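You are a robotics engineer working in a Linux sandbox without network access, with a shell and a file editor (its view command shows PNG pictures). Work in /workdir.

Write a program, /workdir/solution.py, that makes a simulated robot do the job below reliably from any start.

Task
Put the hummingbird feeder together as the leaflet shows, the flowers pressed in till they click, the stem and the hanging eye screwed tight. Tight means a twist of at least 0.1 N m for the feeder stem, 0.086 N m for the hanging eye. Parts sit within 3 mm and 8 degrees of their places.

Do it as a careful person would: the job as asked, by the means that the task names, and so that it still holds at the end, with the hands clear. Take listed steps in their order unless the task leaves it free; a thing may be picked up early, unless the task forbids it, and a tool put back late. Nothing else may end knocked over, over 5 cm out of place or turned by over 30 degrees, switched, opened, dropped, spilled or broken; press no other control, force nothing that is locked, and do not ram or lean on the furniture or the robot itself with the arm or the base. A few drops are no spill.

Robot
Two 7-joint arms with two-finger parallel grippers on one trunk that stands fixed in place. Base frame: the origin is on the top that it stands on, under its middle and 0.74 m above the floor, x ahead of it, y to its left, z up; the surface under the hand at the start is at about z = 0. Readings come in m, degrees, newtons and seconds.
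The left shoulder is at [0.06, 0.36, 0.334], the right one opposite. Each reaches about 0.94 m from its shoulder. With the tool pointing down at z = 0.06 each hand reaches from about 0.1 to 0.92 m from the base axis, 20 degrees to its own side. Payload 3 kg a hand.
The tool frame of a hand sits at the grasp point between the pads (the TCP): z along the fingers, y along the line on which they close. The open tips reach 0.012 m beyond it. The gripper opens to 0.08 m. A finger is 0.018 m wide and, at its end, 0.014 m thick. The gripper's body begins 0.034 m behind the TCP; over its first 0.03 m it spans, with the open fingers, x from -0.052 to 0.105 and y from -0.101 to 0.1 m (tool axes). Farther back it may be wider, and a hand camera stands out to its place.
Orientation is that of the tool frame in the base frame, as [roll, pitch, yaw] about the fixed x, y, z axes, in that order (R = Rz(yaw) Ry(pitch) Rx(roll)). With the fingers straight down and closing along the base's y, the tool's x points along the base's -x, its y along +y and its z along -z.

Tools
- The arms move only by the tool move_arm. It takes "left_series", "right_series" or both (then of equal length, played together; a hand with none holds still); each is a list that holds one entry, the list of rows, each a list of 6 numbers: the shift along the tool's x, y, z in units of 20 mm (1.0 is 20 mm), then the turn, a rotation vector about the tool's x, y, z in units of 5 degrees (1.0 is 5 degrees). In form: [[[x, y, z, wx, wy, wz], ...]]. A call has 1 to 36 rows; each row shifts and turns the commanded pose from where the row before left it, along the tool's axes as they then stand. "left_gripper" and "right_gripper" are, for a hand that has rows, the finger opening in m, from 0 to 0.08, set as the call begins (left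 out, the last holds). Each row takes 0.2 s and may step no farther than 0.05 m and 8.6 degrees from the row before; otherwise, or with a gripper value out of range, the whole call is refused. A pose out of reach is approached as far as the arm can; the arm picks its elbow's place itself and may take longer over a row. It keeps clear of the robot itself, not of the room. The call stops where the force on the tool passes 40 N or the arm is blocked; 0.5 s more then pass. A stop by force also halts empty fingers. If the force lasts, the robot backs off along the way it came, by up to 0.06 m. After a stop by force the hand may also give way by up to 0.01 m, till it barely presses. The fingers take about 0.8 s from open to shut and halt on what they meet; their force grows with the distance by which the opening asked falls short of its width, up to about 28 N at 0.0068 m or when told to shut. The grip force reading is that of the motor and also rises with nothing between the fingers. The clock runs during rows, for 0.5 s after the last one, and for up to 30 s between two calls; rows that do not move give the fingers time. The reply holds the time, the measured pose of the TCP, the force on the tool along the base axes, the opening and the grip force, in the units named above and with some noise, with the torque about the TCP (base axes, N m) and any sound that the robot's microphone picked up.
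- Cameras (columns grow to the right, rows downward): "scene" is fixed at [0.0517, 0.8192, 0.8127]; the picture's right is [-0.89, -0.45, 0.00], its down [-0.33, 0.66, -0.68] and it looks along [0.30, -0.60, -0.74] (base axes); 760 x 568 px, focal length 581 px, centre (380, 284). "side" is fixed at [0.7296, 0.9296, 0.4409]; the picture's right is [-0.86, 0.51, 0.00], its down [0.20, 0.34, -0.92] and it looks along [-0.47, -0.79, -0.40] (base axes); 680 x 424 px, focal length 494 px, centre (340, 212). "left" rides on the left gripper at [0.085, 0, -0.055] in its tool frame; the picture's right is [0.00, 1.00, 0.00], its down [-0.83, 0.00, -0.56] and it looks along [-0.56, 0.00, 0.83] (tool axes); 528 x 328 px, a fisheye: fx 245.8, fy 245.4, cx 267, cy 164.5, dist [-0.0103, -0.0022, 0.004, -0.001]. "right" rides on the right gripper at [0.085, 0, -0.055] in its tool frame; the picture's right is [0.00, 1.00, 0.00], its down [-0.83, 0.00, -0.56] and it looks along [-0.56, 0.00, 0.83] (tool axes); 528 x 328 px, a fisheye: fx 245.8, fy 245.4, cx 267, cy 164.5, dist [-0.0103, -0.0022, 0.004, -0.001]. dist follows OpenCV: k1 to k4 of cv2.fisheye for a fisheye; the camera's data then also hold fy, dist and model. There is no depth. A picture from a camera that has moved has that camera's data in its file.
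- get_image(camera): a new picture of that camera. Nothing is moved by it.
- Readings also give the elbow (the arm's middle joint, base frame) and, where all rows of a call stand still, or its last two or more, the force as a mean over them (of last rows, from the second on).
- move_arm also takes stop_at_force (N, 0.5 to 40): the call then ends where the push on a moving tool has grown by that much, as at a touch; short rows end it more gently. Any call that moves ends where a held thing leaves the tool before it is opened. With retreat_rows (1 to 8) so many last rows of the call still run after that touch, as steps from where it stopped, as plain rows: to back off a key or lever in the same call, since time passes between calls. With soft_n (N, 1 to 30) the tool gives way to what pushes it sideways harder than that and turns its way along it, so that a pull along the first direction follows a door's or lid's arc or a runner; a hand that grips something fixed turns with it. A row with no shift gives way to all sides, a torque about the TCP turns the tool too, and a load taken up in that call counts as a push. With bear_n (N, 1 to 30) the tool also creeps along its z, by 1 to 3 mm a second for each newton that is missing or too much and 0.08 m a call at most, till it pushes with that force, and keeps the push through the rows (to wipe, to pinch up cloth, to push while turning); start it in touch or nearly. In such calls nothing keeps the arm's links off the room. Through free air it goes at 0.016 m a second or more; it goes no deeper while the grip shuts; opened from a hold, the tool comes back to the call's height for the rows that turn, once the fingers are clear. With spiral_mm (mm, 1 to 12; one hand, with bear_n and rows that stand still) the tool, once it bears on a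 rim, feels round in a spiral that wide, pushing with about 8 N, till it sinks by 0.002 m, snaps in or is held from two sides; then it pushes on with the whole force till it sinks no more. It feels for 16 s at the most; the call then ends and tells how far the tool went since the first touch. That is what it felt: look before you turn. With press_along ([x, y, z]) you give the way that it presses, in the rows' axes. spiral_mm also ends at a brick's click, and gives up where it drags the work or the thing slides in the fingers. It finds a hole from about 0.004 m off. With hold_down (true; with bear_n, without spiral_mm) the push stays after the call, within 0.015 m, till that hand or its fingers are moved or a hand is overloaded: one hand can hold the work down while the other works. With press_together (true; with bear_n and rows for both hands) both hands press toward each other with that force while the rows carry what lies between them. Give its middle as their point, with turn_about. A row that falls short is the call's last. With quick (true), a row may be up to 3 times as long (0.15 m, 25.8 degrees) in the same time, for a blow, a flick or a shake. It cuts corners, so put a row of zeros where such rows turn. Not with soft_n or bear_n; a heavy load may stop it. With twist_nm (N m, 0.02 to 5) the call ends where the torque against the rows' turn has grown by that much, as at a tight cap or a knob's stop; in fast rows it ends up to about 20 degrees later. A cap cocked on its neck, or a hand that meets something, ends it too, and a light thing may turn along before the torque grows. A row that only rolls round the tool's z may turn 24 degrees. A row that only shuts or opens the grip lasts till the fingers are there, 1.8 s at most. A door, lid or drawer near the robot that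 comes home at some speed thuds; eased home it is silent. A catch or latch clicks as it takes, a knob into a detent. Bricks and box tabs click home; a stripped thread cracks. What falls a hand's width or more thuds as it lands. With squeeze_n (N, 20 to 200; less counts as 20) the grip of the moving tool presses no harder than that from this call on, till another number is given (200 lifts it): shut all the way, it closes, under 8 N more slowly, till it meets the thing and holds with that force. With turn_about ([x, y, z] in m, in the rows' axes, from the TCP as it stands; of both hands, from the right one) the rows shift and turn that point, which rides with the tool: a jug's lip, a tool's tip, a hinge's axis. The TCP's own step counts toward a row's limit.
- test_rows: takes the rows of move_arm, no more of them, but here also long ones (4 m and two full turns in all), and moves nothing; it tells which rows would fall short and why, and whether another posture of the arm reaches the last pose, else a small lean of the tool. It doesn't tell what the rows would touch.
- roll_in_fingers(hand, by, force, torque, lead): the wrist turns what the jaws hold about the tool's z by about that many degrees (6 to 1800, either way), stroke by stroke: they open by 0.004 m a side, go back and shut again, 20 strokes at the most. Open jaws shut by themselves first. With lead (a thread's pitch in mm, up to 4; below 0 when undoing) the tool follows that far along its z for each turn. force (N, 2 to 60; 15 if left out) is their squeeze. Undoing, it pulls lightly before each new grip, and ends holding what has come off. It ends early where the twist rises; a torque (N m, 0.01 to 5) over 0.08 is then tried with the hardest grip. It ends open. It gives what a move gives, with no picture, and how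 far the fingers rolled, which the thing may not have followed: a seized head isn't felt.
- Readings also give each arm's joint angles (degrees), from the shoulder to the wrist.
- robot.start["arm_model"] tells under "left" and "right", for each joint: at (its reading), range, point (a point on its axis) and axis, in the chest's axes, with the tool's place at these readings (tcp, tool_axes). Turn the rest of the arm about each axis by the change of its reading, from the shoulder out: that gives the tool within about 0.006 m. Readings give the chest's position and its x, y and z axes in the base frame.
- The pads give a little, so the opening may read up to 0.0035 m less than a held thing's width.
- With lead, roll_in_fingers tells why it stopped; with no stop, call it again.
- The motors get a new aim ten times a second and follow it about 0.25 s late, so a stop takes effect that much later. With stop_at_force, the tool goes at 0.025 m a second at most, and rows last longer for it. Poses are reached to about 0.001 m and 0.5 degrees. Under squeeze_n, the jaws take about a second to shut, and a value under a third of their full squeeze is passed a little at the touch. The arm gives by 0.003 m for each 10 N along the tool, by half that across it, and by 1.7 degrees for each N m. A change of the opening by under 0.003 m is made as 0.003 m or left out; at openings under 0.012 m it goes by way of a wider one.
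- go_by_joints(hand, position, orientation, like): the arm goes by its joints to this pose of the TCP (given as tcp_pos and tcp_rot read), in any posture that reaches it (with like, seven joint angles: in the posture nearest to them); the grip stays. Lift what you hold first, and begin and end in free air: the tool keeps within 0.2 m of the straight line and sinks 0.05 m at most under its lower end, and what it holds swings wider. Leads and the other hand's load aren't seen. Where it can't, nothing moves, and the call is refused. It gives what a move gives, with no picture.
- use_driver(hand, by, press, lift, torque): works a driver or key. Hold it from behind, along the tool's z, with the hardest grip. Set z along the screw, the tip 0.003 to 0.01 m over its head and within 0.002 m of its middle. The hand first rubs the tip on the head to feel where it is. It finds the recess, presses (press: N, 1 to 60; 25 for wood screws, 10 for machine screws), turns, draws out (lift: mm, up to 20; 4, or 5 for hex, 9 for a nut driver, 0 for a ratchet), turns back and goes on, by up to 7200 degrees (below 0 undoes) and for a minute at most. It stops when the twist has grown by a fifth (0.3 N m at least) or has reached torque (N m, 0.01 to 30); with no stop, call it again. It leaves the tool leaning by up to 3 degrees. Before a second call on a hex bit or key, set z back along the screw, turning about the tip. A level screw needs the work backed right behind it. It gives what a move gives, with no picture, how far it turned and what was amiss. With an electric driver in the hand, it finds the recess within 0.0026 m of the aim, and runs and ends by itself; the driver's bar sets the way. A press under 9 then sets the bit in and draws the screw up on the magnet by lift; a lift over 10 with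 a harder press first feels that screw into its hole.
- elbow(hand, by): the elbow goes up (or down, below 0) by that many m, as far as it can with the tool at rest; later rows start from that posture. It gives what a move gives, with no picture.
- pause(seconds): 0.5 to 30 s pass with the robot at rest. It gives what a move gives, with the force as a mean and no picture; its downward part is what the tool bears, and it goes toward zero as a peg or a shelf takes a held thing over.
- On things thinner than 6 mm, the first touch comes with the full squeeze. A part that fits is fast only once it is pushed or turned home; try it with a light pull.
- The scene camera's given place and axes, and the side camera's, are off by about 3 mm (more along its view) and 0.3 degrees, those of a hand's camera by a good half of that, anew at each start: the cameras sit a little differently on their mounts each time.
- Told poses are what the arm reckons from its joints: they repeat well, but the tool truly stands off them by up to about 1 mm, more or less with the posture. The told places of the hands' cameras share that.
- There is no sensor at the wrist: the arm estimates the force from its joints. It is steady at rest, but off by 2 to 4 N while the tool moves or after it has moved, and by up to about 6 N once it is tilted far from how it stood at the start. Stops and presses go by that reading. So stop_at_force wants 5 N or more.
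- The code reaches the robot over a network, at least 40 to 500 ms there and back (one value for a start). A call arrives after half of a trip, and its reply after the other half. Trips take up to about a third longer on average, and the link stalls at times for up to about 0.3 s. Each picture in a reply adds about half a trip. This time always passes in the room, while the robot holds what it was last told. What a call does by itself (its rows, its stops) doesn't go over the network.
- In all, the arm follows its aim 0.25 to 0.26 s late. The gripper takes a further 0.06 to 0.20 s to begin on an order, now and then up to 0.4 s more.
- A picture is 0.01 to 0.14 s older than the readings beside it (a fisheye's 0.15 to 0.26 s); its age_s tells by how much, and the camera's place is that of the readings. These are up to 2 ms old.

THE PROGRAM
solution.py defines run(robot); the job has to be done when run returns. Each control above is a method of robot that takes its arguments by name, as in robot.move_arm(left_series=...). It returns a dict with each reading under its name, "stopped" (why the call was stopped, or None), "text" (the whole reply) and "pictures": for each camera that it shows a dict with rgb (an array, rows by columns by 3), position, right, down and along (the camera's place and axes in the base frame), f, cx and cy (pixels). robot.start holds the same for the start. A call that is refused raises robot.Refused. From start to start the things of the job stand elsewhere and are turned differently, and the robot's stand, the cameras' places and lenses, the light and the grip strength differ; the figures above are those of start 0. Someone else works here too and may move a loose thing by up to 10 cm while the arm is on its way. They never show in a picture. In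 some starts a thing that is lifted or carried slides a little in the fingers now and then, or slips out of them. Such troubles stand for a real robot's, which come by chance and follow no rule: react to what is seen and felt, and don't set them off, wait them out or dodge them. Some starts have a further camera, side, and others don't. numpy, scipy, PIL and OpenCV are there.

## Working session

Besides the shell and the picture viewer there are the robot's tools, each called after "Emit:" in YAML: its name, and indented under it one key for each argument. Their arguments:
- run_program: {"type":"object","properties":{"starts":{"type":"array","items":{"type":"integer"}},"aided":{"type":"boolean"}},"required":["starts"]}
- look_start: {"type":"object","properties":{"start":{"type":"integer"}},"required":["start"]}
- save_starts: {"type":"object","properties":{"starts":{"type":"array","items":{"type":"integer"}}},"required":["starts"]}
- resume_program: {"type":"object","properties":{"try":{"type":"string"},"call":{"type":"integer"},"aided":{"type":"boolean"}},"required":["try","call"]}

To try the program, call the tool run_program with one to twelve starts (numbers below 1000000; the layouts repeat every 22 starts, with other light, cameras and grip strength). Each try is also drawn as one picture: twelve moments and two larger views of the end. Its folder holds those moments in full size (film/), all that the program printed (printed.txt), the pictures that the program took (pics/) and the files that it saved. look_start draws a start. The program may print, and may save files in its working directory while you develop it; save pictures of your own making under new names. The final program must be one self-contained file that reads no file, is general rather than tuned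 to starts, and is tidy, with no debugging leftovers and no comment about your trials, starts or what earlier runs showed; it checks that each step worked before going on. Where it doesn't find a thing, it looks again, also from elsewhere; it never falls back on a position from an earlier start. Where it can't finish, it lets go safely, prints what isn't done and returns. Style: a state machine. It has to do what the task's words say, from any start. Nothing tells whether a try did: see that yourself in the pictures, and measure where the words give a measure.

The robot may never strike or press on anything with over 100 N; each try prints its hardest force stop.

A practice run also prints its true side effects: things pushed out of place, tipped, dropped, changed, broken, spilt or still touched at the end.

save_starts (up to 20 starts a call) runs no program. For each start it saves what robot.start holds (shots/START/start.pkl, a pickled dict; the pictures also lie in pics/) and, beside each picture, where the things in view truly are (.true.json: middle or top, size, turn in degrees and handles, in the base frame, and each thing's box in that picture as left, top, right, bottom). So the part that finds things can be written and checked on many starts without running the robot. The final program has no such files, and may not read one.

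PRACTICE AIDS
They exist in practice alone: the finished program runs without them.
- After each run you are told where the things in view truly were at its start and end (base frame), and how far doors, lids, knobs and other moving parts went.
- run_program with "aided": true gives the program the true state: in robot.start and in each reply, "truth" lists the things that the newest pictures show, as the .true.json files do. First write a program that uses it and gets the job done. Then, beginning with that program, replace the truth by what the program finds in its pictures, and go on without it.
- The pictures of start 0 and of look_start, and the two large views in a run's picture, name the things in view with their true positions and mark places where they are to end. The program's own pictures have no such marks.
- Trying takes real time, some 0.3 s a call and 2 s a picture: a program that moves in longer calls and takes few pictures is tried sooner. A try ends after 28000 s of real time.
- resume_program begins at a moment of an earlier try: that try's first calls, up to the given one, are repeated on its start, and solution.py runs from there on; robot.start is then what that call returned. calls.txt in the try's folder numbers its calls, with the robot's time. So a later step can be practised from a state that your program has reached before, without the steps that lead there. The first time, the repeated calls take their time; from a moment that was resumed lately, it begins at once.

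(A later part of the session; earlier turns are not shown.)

```bash
cd /workdir; cat src/a_head.py src/c_shapes.py src/g_parts.py src/k_arms.py
```

```text
"""Assembles the hummingbird feeder of the leaflet with two arms and their hand cameras."""
import copy
from enum import Enum, auto
from functools import lru_cache
from itertools import product

import cv2
import numpy as np
from scipy import ndimage
from scipy.linalg import block_diag
from scipy.spatial import ConvexHull
from scipy.spatial.transform import Rotation

HANDS = ("left", "right")
OTHER = {"left": "right", "right": "left"}
UP = np.array([0.0, 0.0, 1.0])
MM = 0.001


class Setback(Exception):
    """A step did not work out; the state machine decides what to try next."""


# --------------------------------------------------------------------------------------------
# Poses (4 x 4 matrices; metres and degrees)
# --------------------------------------------------------------------------------------------

def unit(v):
    v = np.asarray(v, float)
    return v / np.maximum(np.linalg.norm(v, axis=-1, keepdims=True), 1e-12)


def pose(position=(0, 0, 0), rotation=np.eye(3)):
    T = np.eye(4)
    T[:3, :3] = rotation
    T[:3, 3] = position
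    return T


def shift(x=0.0, y=0.0, z=0.0):
    return pose((x, y, z))


def turn(axis, degrees):
    """Turn about x, y or z (0, 1, 2); an array of angles gives a stack of poses."""
    a = np.radians(degrees)
    T = np.zeros(np.shape(a) + (4, 4))
    i, j = (axis + 1) % 3, (axis + 2) % 3
    T[..., axis, axis] = T[..., 3, 3] = 1.0
    T[..., i, i] = T[..., j, j] = np.cos(a)
    T[..., j, i] = np.sin(a)
    T[..., i, j] = -np.sin(a)
    return T


def inv(T):
    out = np.zeros_like(T)
    out[..., :3, :3] = np.swapaxes(T[..., :3, :3], -1, -2)
    out[..., :3, 3] = -np.einsum("...ij,...j->...i", out[..., :3, :3], T[..., :3, 3])
    out[..., 3, 3] = 1.0
    return out


def apply(T, points):
    return np.asarray(points, float) @ np.swapaxes(T[..., :3, :3], -1, -2) + (
        T[:3, 3] if T.ndim == 2 else T[..., None, :3, 3])


def moved(T, by):
    """The pose shifted along the base axes."""
    return pose(by) @ T


def nudge(step):
    """The pose of a small step: three shifts, then a rotation vector in radians."""
    return pose(step[:3], Rotation.from_rotvec(step[3:6]).as_matrix())


def rotvec(R):
    return Rotation.from_matrix(R).as_rotvec()


def roll_pitch_yaw(T):
    yaw = heading(T[:3, 0])
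    R = turn(2, -yaw) @ T
    return [heading((R[1, 1], -R[1, 2])), heading((R[0, 0], -R[2, 0])), yaw]


def angle(a, b):
    return np.degrees(np.arccos(np.clip(np.sum(unit(a) * unit(b), axis=-1), -1, 1)))


def gap_between(A, B):
    """Distance (m) and angle (degrees) between two poses."""
    return (np.linalg.norm(A[:3, 3] - B[:3, 3]),
            np.degrees(np.linalg.norm(rotvec(A[:3, :3].T @ B[:3, :3]))))


def blend(A, B, share):
    R = A[:3, :3] @ Rotation.from_rotvec(share * rotvec(A[:3, :3].T @ B[:3, :3])).as_matrix()
    return pose(A[:3, 3] + share * (B[:3, 3] - A[:3, 3]), R)


def heading(v):
    return np.degrees(np.arctan2(v[1], v[0]))


def wrap(degrees, period=360.0):
    return (degrees + period / 2) % period - period / 2


def frame(position, z, y):
    """The pose with this z axis and a y axis as near to y as can be."""
    z = unit(z)
    x = unit(np.cross(y, z))
    return pose(position, np.stack([x, np.cross(z, x), z], axis=1))


DOWN = turn(1, 180.0)


# --------------------------------------------------------------------------------------------
# Shapes: unions of convex solids, given in mm
# --------------------------------------------------------------------------------------------

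class Solid:
    """A convex body: its corners, its face planes and points along its edges."""

    def __init__(self, corners_mm):
        self.corners = np.asarray(corners_mm, float) * MM
        self.middle = self.corners.mean(axis=0)
        hull = ConvexHull(self.corners)
        self.volume = hull.volume
        self.triangles = self.corners[hull.simplices]
        self.planes = np.unique(hull.equations.round(7), axis=0)
        spacing = max(1.2 * MM, np.ptp(self.corners, axis=0).max() / 60)
        rows = []
        for face, (triangle, neighbours) in enumerate(zip(hull.simplices, hull.neighbors)):
            for k, other in enumerate(neighbours):
                n0, n1 = hull.equations[face, :3], hull.equations[other, :3]
                if other < face or n0 @ n1 > 0.9999:
                    continue
                a, b = self.corners[np.delete(triangle, k)]
                count = max(1, round(np.linalg.norm(b - a) / spacing))
                rows += [(a + (b - a) * (i + 0.5) / count, unit(b - a), n0, n1)
                         for i in range(count)]
        self.edges = np.array(rows)

    def entry(self, origin, rays):
        """How far along each ray (1 is its end) it enters the solid; inf where it misses."""
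        slope = rays @ self.planes[:, :3].T
        slope[np.abs(slope) < 1e-12] = 1e-12
        t = -(self.planes[:, :3] @ origin + self.planes[:, 3]) / slope
        enter = np.where(slope < 0, t, -np.inf).max(axis=1)
        leave = np.where(slope > 0, t, np.inf).min(axis=1)
        return np.where((enter < leave) & (leave > 0), enter, np.inf)

    def distance(self, points):
        """Distance from the solid, never too large; negative inside."""
        return (points @ self.planes[:, :3].T + self.planes[:, 3]).max(axis=-1)

    def surface(self, spacing):
        points = [self.corners]
        for a, b, c in self.triangles:
            n = int(max(np.linalg.norm(b - a), np.linalg.norm(c - a), np.linalg.norm(c - b))
                    / (0.5 * spacing)) + 1
            i, j = np.triu_indices(n + 1)
            points.append(a + np.outer(i / n, b - a) + np.outer((j - i) / n, c - a))
        return thinned(np.concatenate(points), 0.75 * spacing)


def thinned(points, spacing):
    _, first = np.unique(np.floor(points / spacing).astype(int), axis=0, return_index=True)
    return points[np.sort(first)]


def placed(corners, at):
    return corners if at is None else apply(at, corners)


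def box(x, y, z, at=None):
    return Solid(placed(np.array([(a, b, c) for a in x for b in y for c in z], float), at))


def circle(radius, z=0.0, sides=24, centre=(0, 0)):
    a = np.arange(sides) * 2 * np.pi / sides
    r = radius * 2 / (1 + np.cos(np.pi / sides))
    return np.stack([centre[0] + r * np.cos(a), centre[1] + r * np.sin(a), np.full(sides, z)], 1)


def square(side, z, centre=(0, 0)):
    return np.array([(centre[0] + a * side / 2, centre[1] + b * side / 2, z)
                     for a, b in ((1, 1), (-1, 1), (-1, -1), (1, -1))])


def lathe(profile, sides=24, at=None):
    """A convex solid of revolution from (radius, z) pairs."""
    return Solid(placed(np.concatenate([circle(r, z, sides) for r, z in profile]), at))


def loop_edges(corners_mm, normal=UP, closed=True):
    """Points along a polygon that runs anticlockwise round the normal, with their tangent,
    outward direction and that normal."""
    corners = np.asarray(corners_mm, float) * MM
    rows = []
    for a, b in list(zip(corners, np.roll(corners, -1, axis=0)))[:None if closed else -1]:
        count = max(1, round(np.linalg.norm(b - a) / (1.2 * MM)))
        skip = 1 if count > 4 else 0
        rows += [(a + (b - a) * (i + 0.5) / count, unit(b - a), np.cross(unit(b - a), normal),
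                  normal) for i in range(skip, count - skip)]
    return np.array(rows)


class Shape:
    """A rigid thing of one colour cue; holes are dark patches on its faces."""

    def __init__(self, cue, solids, holes=(), spacing=3.0, hidden=()):
        self.cue, self.solids = cue, list(solids)
        self.colour = "brass" if cue == "yellow" else cue
        self.holes = np.concatenate(holes) if holes else np.zeros((0, 4, 3))
        self.bodies = self.solids + list(hidden)
        self.corners = np.concatenate([s.corners for s in self.bodies])
        self.middle = np.average([s.middle for s in self.solids], axis=0,
                                 weights=[s.volume ** (2 / 3) for s in self.solids])
        self.radius = np.linalg.norm(self.corners - self.middle, axis=1).max()
        self.edges = np.concatenate([s.edges for s in self.solids])
        self.cloud = np.concatenate([s.surface(spacing * MM) for s in self.bodies])

    def entry(self, origin, rays):
        return np.min([s.entry(origin, rays) for s in self.bodies], axis=0)

    def distance(self, points):
        return np.min([s.distance(points) for s in self.bodies], axis=0)

    def contours(self, eye):
        """What shows from this point: (cue, points, outward directions) of outline and holes."""
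        p, t, n0, n1 = np.moveaxis(self.edges, 1, 0)
        rim = np.sum((eye - p) * n0, axis=1) * np.sum((eye - p) * n1, axis=1) < 0
        p, out = p[rim], unit(np.cross(t[rim], p[rim] - eye))
        out *= np.sign(np.sum(out * (n0 + n1)[rim], axis=1))[:, None]
        rays = p + 1.0 * MM * out - eye
        free = np.all([np.isinf(s.entry(eye, rays)) for s in self.solids], axis=0)
        free &= self.entry(eye, rays) > 1
        found = [(self.cue, p[free], out[free])]
        if len(self.holes):
            p, t, side, normal = np.moveaxis(self.holes, 1, 0)
            out = unit(np.cross(t, p - eye))
            out *= np.sign(np.sum(out * side, axis=1))[:, None]
            free = (angle(eye - p, normal) < 68) & (self.entry(eye, p + MM * normal - eye) > 1)
            found.append(("dark", p[free], out[free]))
        return found


QUARTERS = [turn(2, a) for a in (0, 90, 180, 270)]

PERCH_PEG, PERCH_TOP, PERCH_BAR_X, PERCH_BAR_Z = 18.2, 35.8, 30.0, 23.0
PERCH = Shape("red", [
    Solid(np.concatenate([square(6, 0), square(8.3, 1.8), square(8.3, PERCH_PEG)])),
    box((-6.1, 6.1), (-6.1, 6.1), (PERCH_PEG, PERCH_TOP)),
    box((6, PERCH_BAR_X), (-2.9, 2.9), (PERCH_BAR_Z - 2.9, PERCH_BAR_Z + 2.9)),
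    lathe([(2.9, -22), (2.9, 22)], 12, shift(PERCH_BAR_X, 0, PERCH_BAR_Z) @ turn(0, 90))])

FLOWER_PEG, FLOWER_DISC, FLOWER_TOP = 10.5, 13.0, 24.0
PETAL = np.array([(x, s * y, z) for x, y in ((0, 3), (10.2, 6.4), (14.4, 2.6), (15.3, 0.9))
                  for s in (-1, 1) for z in (FLOWER_PEG, FLOWER_DISC)])
FLOWER = Shape("yellow", [
    lathe([(3, 0), (4, 1.5), (4, FLOWER_PEG)], 16),
    lathe([(6.7, FLOWER_DISC), (6.7, FLOWER_TOP - 1), (5.7, FLOWER_TOP)], 16),
    *(Solid(apply(turn(2, a), PETAL)) for a in range(0, 360, 60))],
    [loop_edges(circle(1.8, FLOWER_TOP, 10))])

EYE_NUT, EYE_RING_Z, EYE_RING_RADIUS = 14.5, 25.4, 11.0
RING_PIECE = np.concatenate([apply(turn(1, a), circle(2.1, 0, 8, (EYE_RING_RADIUS, 0)))
                             for a in (-11.25, 11.25)])
EYE = Shape("brass", [
    lathe([(12, 0), (12, EYE_NUT - 0.7), (11.3, EYE_NUT)]),
    *(Solid(apply(shift(z=EYE_RING_Z) @ turn(1, a), RING_PIECE))
      for a in np.arange(-225, 46, 22.5))], [loop_edges(circle(2.7, 0, 14)[::-1], -UP)])

STEM_NUT, STEM_COLLAR, STEM_THREAD, STEM_TOP = 16.4, 72.2, 141.8, 150.0
STEM = Shape("brass", [
    lathe([(13, 0), (13, STEM_NUT - 1), (12, STEM_NUT)]),
    lathe([(5.8, STEM_NUT), (5.8, STEM_COLLAR - 3.3)], 16),
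    lathe([(10.7, STEM_COLLAR - 3.3), (10.7, STEM_COLLAR)]),
    lathe([(2.9, STEM_COLLAR), (2.9, STEM_THREAD)], 12),
    lathe([(2.5, STEM_THREAD), (2.5, STEM_TOP)], 12)])

BEAD_TOP = 18.0
BEAD = Shape("teal", [lathe([(8.4, 0), (11.3, 3.5), (12.4, 7), (12.4, 11), (11.3, 14.5),
                             (8.4, BEAD_TOP)])],
             [loop_edges(circle(4.6, BEAD_TOP, 20)), loop_edges(circle(4.6, 0, 20)[::-1], -UP)])

MOAT_RIM, MOAT_TOP = 28.0, 30.0
MOAT = Shape("green", [lathe([(25.2, 0), (26.1, MOAT_RIM)], 36),
                       lathe([(7.8, MOAT_RIM), (7.8, MOAT_TOP)], 16)],
             [loop_edges(circle(23.4, MOAT_RIM, 60)), loop_edges(circle(3.4, MOAT_TOP, 16)),
              loop_edges(circle(7.8, MOAT_TOP, 32)[::-1])], 5)

GUARD_DOME, GUARD_TOP = 28.3, 48.0
GUARD = Shape("red", [lathe([(14.9, GUARD_DOME), (14.9, GUARD_TOP)], 32)],
              [loop_edges(circle(3.5, GUARD_TOP, 16))], 7,
              [lathe([(70, 0), (45, 19), (14, GUARD_DOME - 0.5)], 32)])

COVER_PLATE, COVER_TOP, PORT_RADIUS = 6.1, 22.0, 53.0
COVER = Shape("red", [
    lathe([(76.3, 0), (76.3, COVER_PLATE)], 64), lathe([(17, COVER_PLATE), (17, COVER_TOP)], 32)],
    [loop_edges(square(16.9, COVER_TOP)),
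     *(loop_edges(apply(Q, circle(4.45, COVER_PLATE, 16, (PORT_RADIUS, 0)))) for Q in QUARTERS)], 7)

SOCKET_RADIUS, SOCKET_TOP, BASIN_RIM, POST_TOP, STUD_TOP = 90.1, 28.0, 33.8, 56.0, 64.0
STUD = Shape("brass", [lathe([(2.5, POST_TOP), (2.5, STUD_TOP)], 12)])
BASIN = Shape("pale", [
    lathe([(63, 0), (75.1, BASIN_RIM)], 64),
    *(box((SOCKET_RADIUS - 9, SOCKET_RADIUS + 9), (-9, 9), (0, SOCKET_TOP), Q) for Q in QUARTERS),
    *(box((60, SOCKET_RADIUS - 9), (-3.2, 3.2), (2, SOCKET_TOP - 2), Q) for Q in QUARTERS)],
    [loop_edges(apply(Q, square(8.8, SOCKET_TOP, (SOCKET_RADIUS, 0)))) for Q in QUARTERS], 6,
    [box((-8, 8), (-8, 8), (BASIN_RIM, POST_TOP)), *STUD.solids])

BLOCK_TOP = 26.0
BLOCK = Shape("green", [box((-100, 100), (-140, 140), (0, BLOCK_TOP))], spacing=12)

LEAFLET_DEPTH = 193.0
LEAFLET = Shape("pale", [Solid([(x, y, z) for y in (-210, 210) for x, z in (
    (0, 0), (0, 4), (150, 265), (155, 265), (LEAFLET_DEPTH, 0))])], spacing=30)


# --------------------------------------------------------------------------------------------
# The parts of the kit and the ways to hold them
# --------------------------------------------------------------------------------------------

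class Grip:
    """The tool's pose in the frame of the part, the width between the pads, and a rating. With a
    fitting grip the part can be seated; it still holds if the tool stays back by spare."""

    def __init__(self, T, width, cost, fitting, spare):
        self.T, self.width, self.cost, self.fitting, self.spare = T, width, cost, fitting, spare

    def backed(self, by):
        return Grip(self.T @ shift(z=-by), self.width, self.cost + 80 * by, self.fitting, 0.0)


def grips(at, width, spins, leans, cost=0.0, fitting=False, back=None, spare=4, skew=np.eye(4)):
    """Grips that come down the z axis of the frame at (mm) and close along its y, spun about
    that z and leaning about that y. With back, the finger tips stay that far above its origin."""
    found = []
    for spin, lean in product(spins, leans):
        T = turn(1, lean) @ DOWN @ shift(z=-3 * MM * abs(np.sin(np.radians(lean))))
        if back is not None:
            T[2, 3] = (back + max(-12 * T[2, 2], -4) + 9 * abs(T[2, 0])) * MM
        T = pose(at[:3, 3] * MM, at[:3, :3]) @ turn(2, spin) @ T @ skew
        found.append(Grip(T, width * MM, cost + 0.25 * (min(abs(lean), 60) / 45) ** 2, fitting,
                          spare * MM))
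    return found


def orientations(period, step, most_tilt):
    """Turns that cover all the ways in which a part with this symmetry about z can lie."""
    count = int(41253 / step ** 2)
    tilts = np.degrees(np.arccos(np.linspace(1, -1, count)))
    leanings = (turn(2, np.arange(count) * 137.508) @ turn(1, tilts)
                @ turn(2, np.arange(count) * -137.508))[tilts <= most_tilt]
    rolls = turn(2, np.arange(0, max(period, 1), step))
    return (leanings[:, None] @ rolls).reshape(-1, 4, 4)


class Part:
    """A kind of part. Its outline is the same after a turn of period degrees about its z (0: any
    turn); twists are the turns that only its holes tell apart."""

    def __init__(self, name, shape, period, holds, step=15, most_tilt=180, twists=(), slide=0.0):
        self.name, self.shape, self.period, self.grips = name, shape, period, holds
        self.turns = orientations(period, step, most_tilt)[:, :3, :3].astype(np.float32)
        self.twists = twists
        self.slide = slide * MM
        self.cell = max(np.linalg.norm(s.corners - shape.middle, axis=1).max()
                        for s in shape.solids) / 14
        self.dots = (thinned(np.concatenate([s.surface(self.cell) for s in shape.solids]),
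                             0.8 * self.cell) - shape.middle).astype(np.float32)


ALL_ROUND, BOTH_WAYS, SIDES = range(0, 360, 15), (0, 180), (0, 90, 180, 270)
COARSE_ROUND = range(0, 360, 30)
FLIP = turn(0, 180)
BAR = shift(PERCH_BAR_X, 0, PERCH_BAR_Z)

PERCHES = Part("perch", PERCH, 360, [
    *grips(shift(z=PERCH_PEG), 12.2, BOTH_WAYS, range(-48, 49, 8), 0, True, 1.5, 8),
    *grips(shift(z=PERCH_PEG) @ FLIP, 8.3, SIDES, range(-90, 91, 15), 0.1, back=3.5),
    *grips(shift(z=26), 12.2, BOTH_WAYS, (-180, -150, -120, -90, -70, 70, 90, 120, 150), 0.4),
    *(grip for side in (-90, 90) for grip in grips(
        BAR @ turn(0, side), 5.8, range(0, 360, 45), range(-75, 76, 25), 0.3, back=6, spare=7)),
    *grips(BAR, 44, BOTH_WAYS, range(-180, 180, 20), 0.6, spare=9)])

FLOWERS = Part("feeding flower", FLOWER, 60, [
    *grips(shift(z=FLOWER_DISC), 13.4, ALL_ROUND, range(-50, 51, 10), fitting=True, back=0.8),
    *grips(shift(z=FLOWER_PEG) @ FLIP, 8, COARSE_ROUND, range(-90, 91, 15), 0.1, back=1),
    *grips(shift(z=FLOWER_DISC), 13.4, COARSE_ROUND, (-90, -70, 70, 90), 0.5, back=0.8)])

COVERS = Part("feeder cover", COVER, 0, grips(
    shift(z=COVER_PLATE), 34, ALL_ROUND, range(-40, 41, 10), fitting=True, back=2), 7, 45,
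    turn(2, np.arange(0, 90, 3)))

STEMS = Part("feeder stem", STEM, 0, [
    *grips(shift(z=STEM_TOP - 24), 5.8, ALL_ROUND, (0,), fitting=True),
    *grips(shift(z=STEM_COLLAR - 30), 11.6, ALL_ROUND, (-120, -105, -90, 90, 105, 120))], 5)

GUARDS = Part("rain guard", GUARD, 0, [
    *grips(shift(z=GUARD_DOME), 29.8, ALL_ROUND, (-48, 48), fitting=True, back=2),
    *grips(shift(z=GUARD_DOME), 29.8, ALL_ROUND, (-24, 0, 24), 1.0, True, 2)],
    most_tilt=0, slide=38)

BEADS = Part("bead", BEAD, 0, [
    *(grip for at in (np.eye(4), shift(z=BEAD_TOP) @ FLIP) for grip in grips(
        at, 24.8, COARSE_ROUND, (-20, 0, 20), fitting=at[2, 2] > 0, back=2)),
    *grips(shift(z=BEAD_TOP / 2), 24.8, COARSE_ROUND, (-90, -60, 60, 90), 0.3),
    *grips(shift(z=BEAD_TOP / 2) @ turn(0, 90), 18, (0,), COARSE_ROUND, 0.3)],
    twists=orientations(0, 12, 90), slide=20)

MOATS = Part("ant moat", MOAT, 0, [
    *grips(np.eye(4), 51.6, ALL_ROUND, range(-30, 31, 15), fitting=True, back=6),
    *grips(shift(z=MOAT_RIM) @ FLIP, 51.2, COARSE_ROUND, (-30, 0, 30), 0.1, back=10),
    *grips(shift(z=14), 51.4, COARSE_ROUND, (-120, -90, -60, 60, 90, 120), 0.2)], slide=5)

EYES = Part("hanging eye", EYE, 180, [
    *grips(shift(z=EYE_NUT), 4.2, BOTH_WAYS, (0,), fitting=True, back=2.5),
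    *grips(shift(z=EYE_NUT) @ FLIP, 24, COARSE_ROUND, range(-120, 121, 15), back=0.5),
    *grips(shift(z=EYE_RING_Z + 3), 4.2, BOTH_WAYS, (-90, -60, -30, 30, 60, 90), 0.5)])


class Step:
    """A step of the leaflet: the part goes to each of the places, given in the frame of the base.
    It may be spun by these turns. Depth above its seat it first could touch, and entered above
    it, it can no longer fall off (all in mm). A screwed part has to take a twist (N m)."""

    def __init__(self, part, base, places, spins, depth, entered, twist=None):
        self.part, self.base, self.spins, self.twist = part, base, spins, twist
        self.places = [pose(T[:3, 3] * MM, T[:3, :3]) for T in places]
        self.depth, self.entered = depth * MM, entered * MM


ANY_SPIN = list(turn(2, np.arange(0, 360, 20)))
FLOWER_SINKS = 8.0
GUARD_SEAT = 46.0
BEAD_SEAT = GUARD_SEAT + GUARD_TOP
MOAT_SEAT = BEAD_SEAT + BEAD_TOP
EYE_SEAT = 144.0

STEPS = [
    Step(PERCHES, BASIN, [Q @ shift(SOCKET_RADIUS, 0, SOCKET_TOP - PERCH_PEG) for Q in QUARTERS],
         [np.eye(4)], PERCH_PEG, 13),
    Step(COVERS, BASIN, [shift(z=BASIN_RIM)], QUARTERS, STUD_TOP - BASIN_RIM, 17),
    Step(FLOWERS, COVER, [Q @ shift(PORT_RADIUS, 0, COVER_PLATE - FLOWER_SINKS) for Q in QUARTERS],
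         ANY_SPIN, FLOWER_SINKS + 1, 4),
    Step(STEMS, COVER, [shift(z=POST_TOP - BASIN_RIM)], ANY_SPIN, STUD_TOP - POST_TOP, 6, 0.1),
    Step(GUARDS, STEM, [shift(z=GUARD_SEAT)], ANY_SPIN, STEM_TOP - GUARD_SEAT, 67),
    Step(BEADS, STEM, [shift(z=BEAD_SEAT)], ANY_SPIN, STEM_TOP - BEAD_SEAT, 48),
    Step(MOATS, STEM, [shift(z=MOAT_SEAT)], ANY_SPIN, STEM_TOP - MOAT_SEAT, 31),
    Step(EYES, MOAT, [shift(z=EYE_SEAT - MOAT_SEAT)], ANY_SPIN, STEM_TOP - EYE_SEAT, 8, 0.086)]


# --------------------------------------------------------------------------------------------
# The robot's controls, in poses
# --------------------------------------------------------------------------------------------

class Arms:
    """Sends moves and keeps the newest readings."""

    def __init__(self, robot):
        self.robot, self.reply = robot, robot.start
        self.readings = dict(robot.start)
        self.aim = {hand: self.tool(hand) for hand in HANDS}
        self.resting = True
        self.mount = {hand: calibrate_camera(robot.start["pictures"][hand], self.opening(hand))
                      for hand in HANDS}

    def call(self, control, **arguments):
        try:
            self.reply = getattr(self.robot, control)(**arguments)
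        except self.robot.Refused as refusal:
            raise Setback(f"{control} was refused: {refusal}") from None
        self.readings.update(self.reply)
        self.resting = control in ("pause", "get_image")
        return self.reply

    def tool(self, hand):
        R = Rotation.from_euler("xyz", self.readings[hand + "_tcp_rot"], degrees=True).as_matrix()
        return pose(self.readings[hand + "_tcp_pos"], R)

    def joints(self, hand):
        return np.array(self.readings[hand + "_joint angles"], float)

    def opening(self, hand):
        return float(np.clip(self.readings[hand + "_finger_gap"], 0, WIDE_OPEN))

    def force(self, hand):
        return np.array(self.readings[hand + "_ft_force"], float)

    def heard(self):
        return "heard:" in self.reply["text"]

    def play(self, hand, poses, opening=None, **options):
        """Takes the tool through these poses; tells whether the move ran to its end."""
        rows = []
        for A, B in zip([self.aim[hand]] + poses, poses):
            D = inv(A) @ B
            rows.append([*(D[:3, 3] / 0.02), *(np.degrees(rotvec(D[:3, :3])) / 5)])
        if opening is not None:
            options[hand + "_gripper"] = float(np.clip(opening, 0, WIDE_OPEN))
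        reply = self.call("move_arm", **{hand + "_series": [np.round(rows, 5).tolist()]}, **options)
        self.aim[hand] = self.tool(hand) if reply["stopped"] else poses[-1]
        return not reply["stopped"]

    def line(self, hand, T, step=0.03, **options):
        distance = gap_between(self.aim[hand], T)[0]
        return self.play(hand, between(self.aim[hand], T, max(step, distance / 30)), **options)

    def grip(self, hand, opening, **options):
        self.play(hand, [self.aim[hand]], opening, **options)

    def wrist_room(self, hand, way):
        """By how many degrees the tool can still roll about its z, forward (1) or back (-1)."""
        low, high = JOINT_RANGE[6] + (14, -14)
        now = self.joints(hand)[6]
        return max(high - now if (way > 0) == (hand == "right") else now - low, 1.0)

    def wind(self, hand, axis, degrees, pitch=0.0, **options):
        """Turns the tool clockwise about the vertical through this point, sinking with the pitch."""
        angles = np.linspace(0, degrees, int(abs(degrees) / (15 if pitch else 20)) + 2)[1:]
        return self.play(hand, [pose(axis - UP * pitch * a / 360) @ turn(2, -a) @ pose(-axis)
                                @ self.aim[hand] for a in angles], **options)

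    def swing(self, hand, joints):
        """Goes to this posture by the joints; tells whether the robot agreed to."""
        T = tool_pose(hand, joints)
        try:
            reply = self.call("go_by_joints", hand=hand, position=T[:3, 3].tolist(),
                              orientation=np.array(roll_pitch_yaw(T)).tolist(),
                              like=np.asarray(joints).tolist())
        except Setback:
            return False
        self.aim[hand] = self.tool(hand) if reply["stopped"] else T
        return True

    def pause(self, seconds=0.5):
        self.call("pause", seconds=seconds)

    def picture(self, hand):
        if not self.resting:
            self.pause()
        return self.call("get_image", camera=hand)["pictures"][hand]
```

```bash
cd /workdir; cat src/p_job.py
```

```text
# --------------------------------------------------------------------------------------------
# The job
# --------------------------------------------------------------------------------------------

OVERLOOKS = {"left": [(0.3, 0.58), (0.42, 0.36), (0.42, 0.0), (0.28, 0.12)],
             "right": [(0.3, -0.58), (0.42, -0.36), (0.28, -0.12)]}
ROUND_FEEDER = np.array([(0.1, -0.1), (0.1, 0.1), (0.0, 0.0)])
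OTHER_PLACES = [(0, 0), (0.06, 0.05), (-0.02, -0.05), (0.12, -0.03)]
FAR_VIEWS = [(0.22, 50, 1.5), (0.28, 45, 2.0), (0.26, 60, 2.2), (0.36, 42, 3.0)]
TOP_VIEWS = [(0.2, 5, 0), (0.24, 5, 0.3), (0.22, 20, 0.4), (0.22, 35, 0.8), (0.3, 25, 1.4),
             *FAR_VIEWS]
SIDE_VIEWS = [(0.15, 34, 0), (0.17, 20, 0.3), (0.17, 50, 0.3), (0.22, 34, 0.6), (0.26, 20, 1.0),
              *FAR_VIEWS]
LOW_VIEWS = [(0.19, 68, 0), (0.22, 68, 0.2), (0.26, 70, 0.5), (0.22, 55, 0.6), (0.26, 55, 0.9),
             (0.31, 65, 1.2)]
IN_HAND = (2, 1, 2, 4, 6, 4)
SLIDES = [(0, 4, 0), (0, 8, 0), (0, -4, 0), (4, 0, 0), (-4, 0, 0), (0, 0, 14), (0, 0, -14),
          (0, 4, 14), (0, 4, -14)]
ON_TABLE = (3, 3, 1, 0.2, 0.2, 2)
ROUND_HOLE = [np.zeros(3), *(apply(turn(2, a + 30 * ring), (1.3 * ring * MM, 0, 0))
                             for ring in (1, 2) for a in range(0, 360, 60))]
PITCH = 0.9 * MM
BEARING = 4 * MM
PATIENCE = 80


class State(Enum):
    SURVEY = auto()
    CHOOSE = auto()
    INSPECT = auto()
    FETCH = auto()
    PUT_DOWN = auto()
    HAND_OVER = auto()
    ALIGN = auto()
    INSERT = auto()
    START_THREAD = auto()
    SCREW = auto()
    RELEASE = auto()
    CHECK = auto()
    RECOVER = auto()
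    FINISH = auto()
    DONE = auto()


class Job:
    """The state machine. Each state is a method that returns the next state."""

    def __init__(self, robot):
        self.rig = Rig(robot)
        self.arms, self.world = self.rig.arms, self.rig.world
        self.state = State.SURVEY
        self.thing = self.hand = self.seating = None
        self.watching = False
        self.views, self.poor_views, self.troubles = [], [], []
        self.surveys = self.effort = 0
        self.setback = None

    def run(self):
        while self.state is not State.DONE:
            self.effort += 1
            if self.effort == PATIENCE:
                self.state = State.FINISH
            try:
                self.state = getattr(self, self.state.name.lower())()
            except (Setback, ValueError, IndexError) as setback:
                self.setback = str(setback)
                self.state = State.RECOVER if self.effort < PATIENCE else State.DONE

    @property
    def steps_left(self):
        return [step for step in STEPS if self.world.count(step.part) < len(step.places)]

    @property
    def step(self):
        return self.steps_left[0]

    @property
    def load(self):
        return self.rig.load[self.hand]

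    def survey(self):
        """Looks over the whole table, each time from other places. With a part in one hand, the
        other one only looks for the feeder."""
        rig, world, views = self.rig, self.world, []
        if not self.surveys:
            for hand in HANDS:
                T = self.arms.tool(hand)
                self.arms.line(hand, moved(T, UP * (0.4 - T[2, 3])))
        busy = any(rig.load.values())
        places = {OTHER[self.hand]: world.basin[:2, 3] + ROUND_FEEDER} if busy else OVERLOOKS
        offset = np.array(OTHER_PLACES[self.surveys % len(OTHER_PLACES)])
        self.surveys += 1
        for hand in places:
            rig.park(OTHER[hand])
            for place in places[hand]:
                reach = rig.reach(rig.space(hand), overlook(*(place + offset)))
                if reach and rig.try_travel(hand, reach):
                    views.append(rig.look(hand))
        if len(views) < 2:
            raise Setback("the arms find no place to look from")
        if busy:
            world.locate_feeder(world.chart(views))
        else:
            world.survey(views, [step.part for step in self.steps_left])
        return State.CHOOSE

    def choose(self):
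        """Goes on with the part in hand, or picks the loose thing that is likeliest to serve."""
        if any(self.rig.load.values()):
            return State.ALIGN if self.load.setbacks < 3 else State.PUT_DOWN
        if not self.steps_left:
            return State.FINISH
        self.thing = None
        options = [thing for thing in self.world.loose if self.step.part in thing.kinds]
        if not options:
            raise Setback(f"no {self.step.part.name} is to be seen")
        self.thing = min(options, key=lambda thing: (
            sum(np.linalg.norm(thing.centre - place) < 0.03 for place in self.troubles)
            + np.linalg.norm(thing.centre - self.world.basin[:3, 3])))
        return State.INSPECT

    def inspect(self):
        """Finds out from two sides how the thing and its neighbours lie."""
        rig, world, thing = self.rig, self.world, self.thing
        farther = 0.0 if thing.small else 0.06
        self.views = []
        for choices in (TOP_VIEWS, SIDE_VIEWS):
            centre = thing.centre

            def too_alike(eye):
                return sum(0.05 * max(35 - angle(eye - centre, view.eye - centre), 0)
                           for view in self.views + self.poor_views[-4:])

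            reaches = {hand: rig.viewpoint(rig.own_space(hand), centre,
                                           [(d + farther, *more) for d, *more in choices],
                                           world.known([thing]), too_alike) for hand in HANDS}
            hand = min(HANDS, key=lambda hand: reaches[hand].cost + 0.7 * rig.is_parked(hand)
                       if reaches[hand] else np.inf)
            reach = reaches[hand]
            rig.park(OTHER[hand])
            rig.travel(hand, reach)
            self.views.append(rig.look(hand))
            if len(self.views) == 1:
                world.restock(self.views, centre)
                if thing not in world.loose:
                    return State.CHOOSE
        near = [other for other in world.loose if other is not thing and other.small
                and np.linalg.norm((other.centre - thing.centre)[:2]) < 0.1 + farther]
        found = world.identify(thing, self.views)
        for other in near:
            world.identify(other, self.views)
        self.poor_views = [] if found else self.poor_views + self.views
        if not found:
            raise Setback(f"the {thing.part.name} cannot be made out")
        return State.FETCH if thing.part is self.step.part and not self.accept() else State.CHOOSE

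    def fetch(self):
        """Takes the thing, after a last look from just above it."""
        rig, arms, world, thing = self.rig, self.arms, self.world, self.thing
        plan = plan_fetch(rig, self.step, thing)
        if plan is None:
            raise Setback(f"there is no room to take the {thing.part.name}")
        hand = self.hand = plan.hand
        rig.park(OTHER[hand])
        rig.travel(hand, plan.reach)
        views, blockers = [rig.look(hand)] + self.views, world.known([thing])
        fit = refine([Fit(thing.part.shape, thing.T, (3, 3, 0.7, 2, 2, 4))], views, blockers, slack=1)
        if appraise(fit, thing.part, views[:1], blockers).purities[0] < 0.3:
            return State.INSPECT
        T = fit.T @ plan.grip.T
        arms.line(hand, T @ shift(z=-0.03), opening=plan.opening)
        if not arms.line(hand, T, stop_at_force=10):
            raise Setback(f"the fingers met something at the {thing.part.name}")
        arms.grip(hand, 0.0)
        if arms.opening(hand) < 1.5 * MM:
            raise Setback(f"the fingers missed the {thing.part.name}")
        world.loose.remove(thing)
        rig.load[hand] = Load(thing, inv(arms.tool(hand)) @ fit.T, arms.opening(hand))
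        arms.line(hand, lifted(T, plan.rise))
        rig.check_hold(hand)
        as_planned = (-3 * MM < arms.opening(hand) - plan.grip.width < 2 * MM
                      and self.find_load([rig.look(hand)]).supports.max() > 0.4)
        if not as_planned or plan.onward is plan_laying:
            return State.PUT_DOWN
        return State.ALIGN if plan.onward is plan_seat else State.HAND_OVER

    def find_load(self, views):
        """Corrects the pose of the part in the hand; gives its pose in the first view."""
        tool, load = self.arms.tool(self.hand), self.load

        def slid(x=0, z=0, degrees=0):
            T = tool @ shift(x * MM, 0, z * MM) @ turn(1, degrees) @ load.T
            return refine([Fit(load.thing.part.shape, T, IN_HAND, tool[:3, :3])], views,
                          self.world.known(), slack=1.5)

        fit = slid()
        if fit.supports.max() < 0.6:
            other = max((slid(*guess) for guess in SLIDES), key=Fit.merit)
            fit = other if other.merit() > 1.3 * fit.merit() else fit
        if fit.supports.max() > 0.4:
            load.T = inv(tool) @ fit.T
        return fit

    def put_down(self):
        """Lays the part down in the open, from where it can be taken in a better way."""
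        rig, arms, hand, load = self.rig, self.arms, self.hand, self.load
        plan = plan_laying(rig, self.step, hand, load)
        if plan is None:
            raise Setback(f"there is no room to lay the {load.thing.part.name} down")
        rig.park(OTHER[hand])
        rig.travel(hand, plan.reach)
        arms.line(hand, moved(plan.T, UP * 0.015))
        arms.line(hand, plan.T, stop_at_force=8)
        arms.grip(hand, plan.opening)
        rig.load[hand] = None
        self.thing = Thing(load.thing.kinds, pose(apply(arms.tool(hand) @ load.T,
                                                        load.thing.part.shape.middle)), False)
        self.world.loose.append(self.thing)
        arms.line(hand, arms.aim[hand] @ shift(z=-WITHDRAW))
        arms.line(hand, moved(arms.aim[hand], UP * 0.03), opening=WIDE_OPEN)
        return State.INSPECT

    def hand_over(self):
        """Passes the part to the other hand, which takes it by its upper end."""
        rig, arms, giver, load = self.rig, self.arms, self.hand, self.load
        plan = plan_meeting(rig, self.step, giver, load)
        if plan is None:
            return State.PUT_DOWN
        taker = plan.hand
        rig.park(taker)
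        rig.travel(giver, plan.giving)
        rig.travel(taker, plan.reach)
        for back in (0.03, 0.0):
            fit = self.find_load([rig.look(taker), rig.look(giver)])
            if fit.supports.max() < 0.4:
                raise Setback(f"the {load.thing.part.name} cannot be made out in the hand")
            T = fit.T @ plan.grip.T
            if not arms.line(taker, T @ shift(z=-back), opening=plan.opening, stop_at_force=8):
                raise Setback(f"the fingers met something at the {load.thing.part.name}")
        arms.grip(taker, 0.0)
        if not -4 * MM < arms.opening(taker) - plan.grip.width < 3 * MM:
            raise Setback(f"the fingers missed the {load.thing.part.name}")
        arms.grip(giver, load.width + 9 * MM)
        rig.load[giver] = None
        rig.load[taker] = Load(load.thing, inv(arms.tool(taker)) @ fit.T, arms.opening(taker))
        self.hand = taker
        arms.line(giver, arms.aim[giver] @ shift(z=-STANDOFF))
        arms.grip(giver, WIDE_OPEN)
        rig.check_hold(taker)
        self.find_load([rig.look(taker), rig.look(giver)])
        return State.ALIGN

    def seat_pose(self, height):
        """The tool pose that holds the part so far above its seat."""
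        seat = self.world.base(self.step) @ self.seating.place
        if self.step.spins is ANY_SPIN:
            seat = seat @ turn(2, heading((inv(seat) @ self.arms.tool(self.hand) @ self.load.T)[:, 0]))
        return moved(seat @ inv(self.load.T), UP * height)

    def align(self):
        """Brings the part over its place; both cameras tell how it stands to that place."""
        rig, arms, world, step, hand = self.rig, self.arms, self.world, self.step, self.hand
        self.seating = plan_seat(rig, step, hand, self.load)
        if self.seating is None:
            return State.HAND_OVER
        rig.park(OTHER[hand])
        rig.travel(hand, self.seating.reach)
        entry = moved(world.base(step) @ self.seating.place, UP * (step.depth + 3 * MM))[:3, 3]
        self.watch(entry)
        for height in (HOVER, 0.008):
            arms.line(hand, self.seat_pose(step.depth + height))
            rig.check_hold(hand)
            self.measure()
        arms.line(hand, self.seat_pose(step.depth + 3 * MM))
        return State.INSERT

    def watch(self, entry):
        """Puts the other hand's camera where it sees the point from the side."""
        rig, hand = self.rig, self.hand
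        space = rig.space(OTHER[hand])
        way = [self.seat_pose(z) for z in np.linspace(self.seating.slide, self.step.depth + HOVER, 4)]
        holder = [body for T in way for body in hand_shapes(T, self.seating.opening)]
        space.other_hand += holder + [(PALM, way[0] @ shift(z=-WITHDRAW))]
        low = self.seat_pose(self.step.depth)
        own = unit((apply(low, CAMERA_MOUNT[:3, 3]) - entry) * (1, 1, 0))
        self.watching = False
        for _ in range(3):
            reach = rig.viewpoint(
                space, entry, LOW_VIEWS, self.world.known() + hand_shapes(low, self.load.width),
                lambda eye: 1.5 * (own @ unit((eye - entry) * (1, 1, 0))) ** 2)
            if reach is None or reach.cost > 7 or self.watching:
                break
            self.watching = rig.try_travel(OTHER[hand], reach)

    def both_views(self):
        hands = (self.hand, OTHER[self.hand]) if self.watching else (self.hand,)
        return [self.rig.look(hand) for hand in hands]

    def fit_with_base(self, fit, views, sigma=ON_TABLE):
        """Refines the fit of the part together with one of its base, which it gives."""
        shape = self.step.base
        under = Fit(shape, self.world.base(self.step), sigma)
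        refine([fit, under], views, [body for body in self.world.known() if body[0] is not shape],
               slack=1.5)
        return under

    def measure(self):
        """Corrects the pose of the part in the hand and that of the feeder by new pictures."""
        views = self.both_views()
        self.find_load(views)
        tool = self.arms.tool(self.hand)
        held = Fit(self.step.part.shape, tool @ self.load.T, IN_HAND, tool[:3, :3])
        under = self.fit_with_base(held, views)
        if held.supports.max() < 0.4 or under.supports.max() < 0.4:
            raise Setback(f"the {self.step.part.name} and its place cannot be made out")
        self.load.T = inv(tool) @ held.T
        self.world.move_feeder(under.T @ inv(under.guess))

    def height(self):
        """How far above its seat the part in the hand is."""
        return self.arms.tool(self.hand)[2, 3] - self.seat_pose(0)[2, 3]

    def insert(self):
        """Lowers the part into its place; if it meets the rim, it feels for the hole round it."""
        arms, step, hand = self.arms, self.step, self.hand
        for offset in ROUND_HOLE:
            if offset.any():
                above = self.seat_pose(step.depth + 3 * MM)
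                arms.play(hand, [moved(arms.aim[hand], UP * 3 * MM), moved(above, offset)])
            bottom = moved(self.seat_pose(self.seating.slide or -4 * MM), offset)
            arms.line(hand, bottom, stop_at_force=10)
            self.rig.check_hold(hand)
            clicked = step.part is FLOWERS and (
                arms.heard() or self.press_home(moved(bottom, -UP * 2 * MM)))
            if clicked or self.height() < step.entered:
                self.world.move_feeder(pose(offset))
                return State.START_THREAD if step.twist else State.RELEASE
        raise Setback(f"the {step.part.name} does not go into its place")

    def press_home(self, bottom):
        """Pushes slowly and firmly down to this pose; tells whether there was a click."""
        self.arms.line(self.hand, bottom, step=1 * MM, stop_at_force=34)
        clicked = self.arms.heard()
        self.arms.line(self.hand, moved(self.arms.tool(self.hand), UP * 0.5 * MM))
        return clicked or self.arms.heard()

    def start_thread(self):
        """Turns the part back as far as the wrist goes, then forth under a light push. If the
        thread has caught, the feeder comes along when the part is pulled up a little."""
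        arms, hand = self.arms, self.hand
        axis = (arms.aim[hand] @ self.load.T)[:3, 3]
        arms.wind(hand, axis, -arms.wrist_room(hand, -1))
        arms.line(hand, moved(arms.aim[hand], -UP * BEARING))
        self.turned = arms.wrist_room(hand, 1)
        arms.wind(hand, axis, self.turned, PITCH)
        arms.line(hand, moved(arms.aim[hand], UP * BEARING))
        self.axis = axis
        return State.SCREW

    def screw(self):
        return State.RELEASE

    def release(self):
        """Lets go and draws the hand back."""
        arms, hand, load = self.arms, self.hand, self.load
        self.thing, load.thing.T = load.thing, self.seat_pose(0) @ load.T
        arms.grip(hand, self.seating.opening)
        self.rig.load[hand] = None
        arms.line(hand, arms.aim[hand] @ shift(z=-WITHDRAW))
        arms.line(hand, moved(arms.aim[hand], UP * 0.02), opening=WIDE_OPEN)
        return State.CHECK

    def check(self):
        """Looks whether the part sits in its place; if that is in doubt, it is inspected."""
        fit = Fit(self.thing.part.shape, self.thing.T, (3, 3, 3, 5, 5, 5))
        under = self.fit_with_base(fit, self.both_views())
        if under.supports.max() > 0.4:
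            self.world.move_feeder(under.T @ inv(under.guess))
        self.thing.T, self.seating = fit.T, None
        self.world.loose.append(self.thing)
        return State.CHOOSE if fit.supports.max() > 0.45 and self.accept() else State.INSPECT

    def accept(self):
        """Counts the thing as seated if it is; tells whether."""
        if self.thing.part is not self.step.part or not self.world.seat(self.thing, self.step):
            return False
        self.effort = 0
        return True

    def recover(self):
        """Draws both hands back from whatever they are at, to look at everything anew."""
        rig, arms = self.rig, self.arms
        if self.thing:
            self.troubles.append(self.thing.centre)
        for hand in sorted(HANDS, key=lambda hand: rig.load[hand] is not None):
            load, T = rig.load[hand], arms.tool(hand)
            if load:
                load.setbacks += 1
                rise = self.step.depth + HOVER - self.height() if self.seating else 0.0
                arms.line(hand, moved(T, UP * max(rise, 0.03 * (T[2, 3] < 0.3))))
            elif not rig.is_parked(hand):
                arms.grip(hand, arms.opening(hand) + 8 * MM)
                arms.line(hand, T @ shift(z=-WITHDRAW), stop_at_force=15)
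                arms.grip(hand, WIDE_OPEN)
        self.seating = None
        return State.SURVEY

    def finish(self):
        """Tells what is not done, lays down what is still held, and takes the hands clear."""
        for step in self.steps_left:
            print(f"Not done: {len(step.places) - self.world.count(step.part)} x {step.part.name}")
        if self.steps_left:
            print(f"The last setback: {self.setback}")
        self.effort = PATIENCE
        if any(self.rig.load.values()):
            self.put_down()
        for hand in HANDS:
            self.rig.park(hand)
        return State.DONE


def run(robot):
    Job(robot).run()
```

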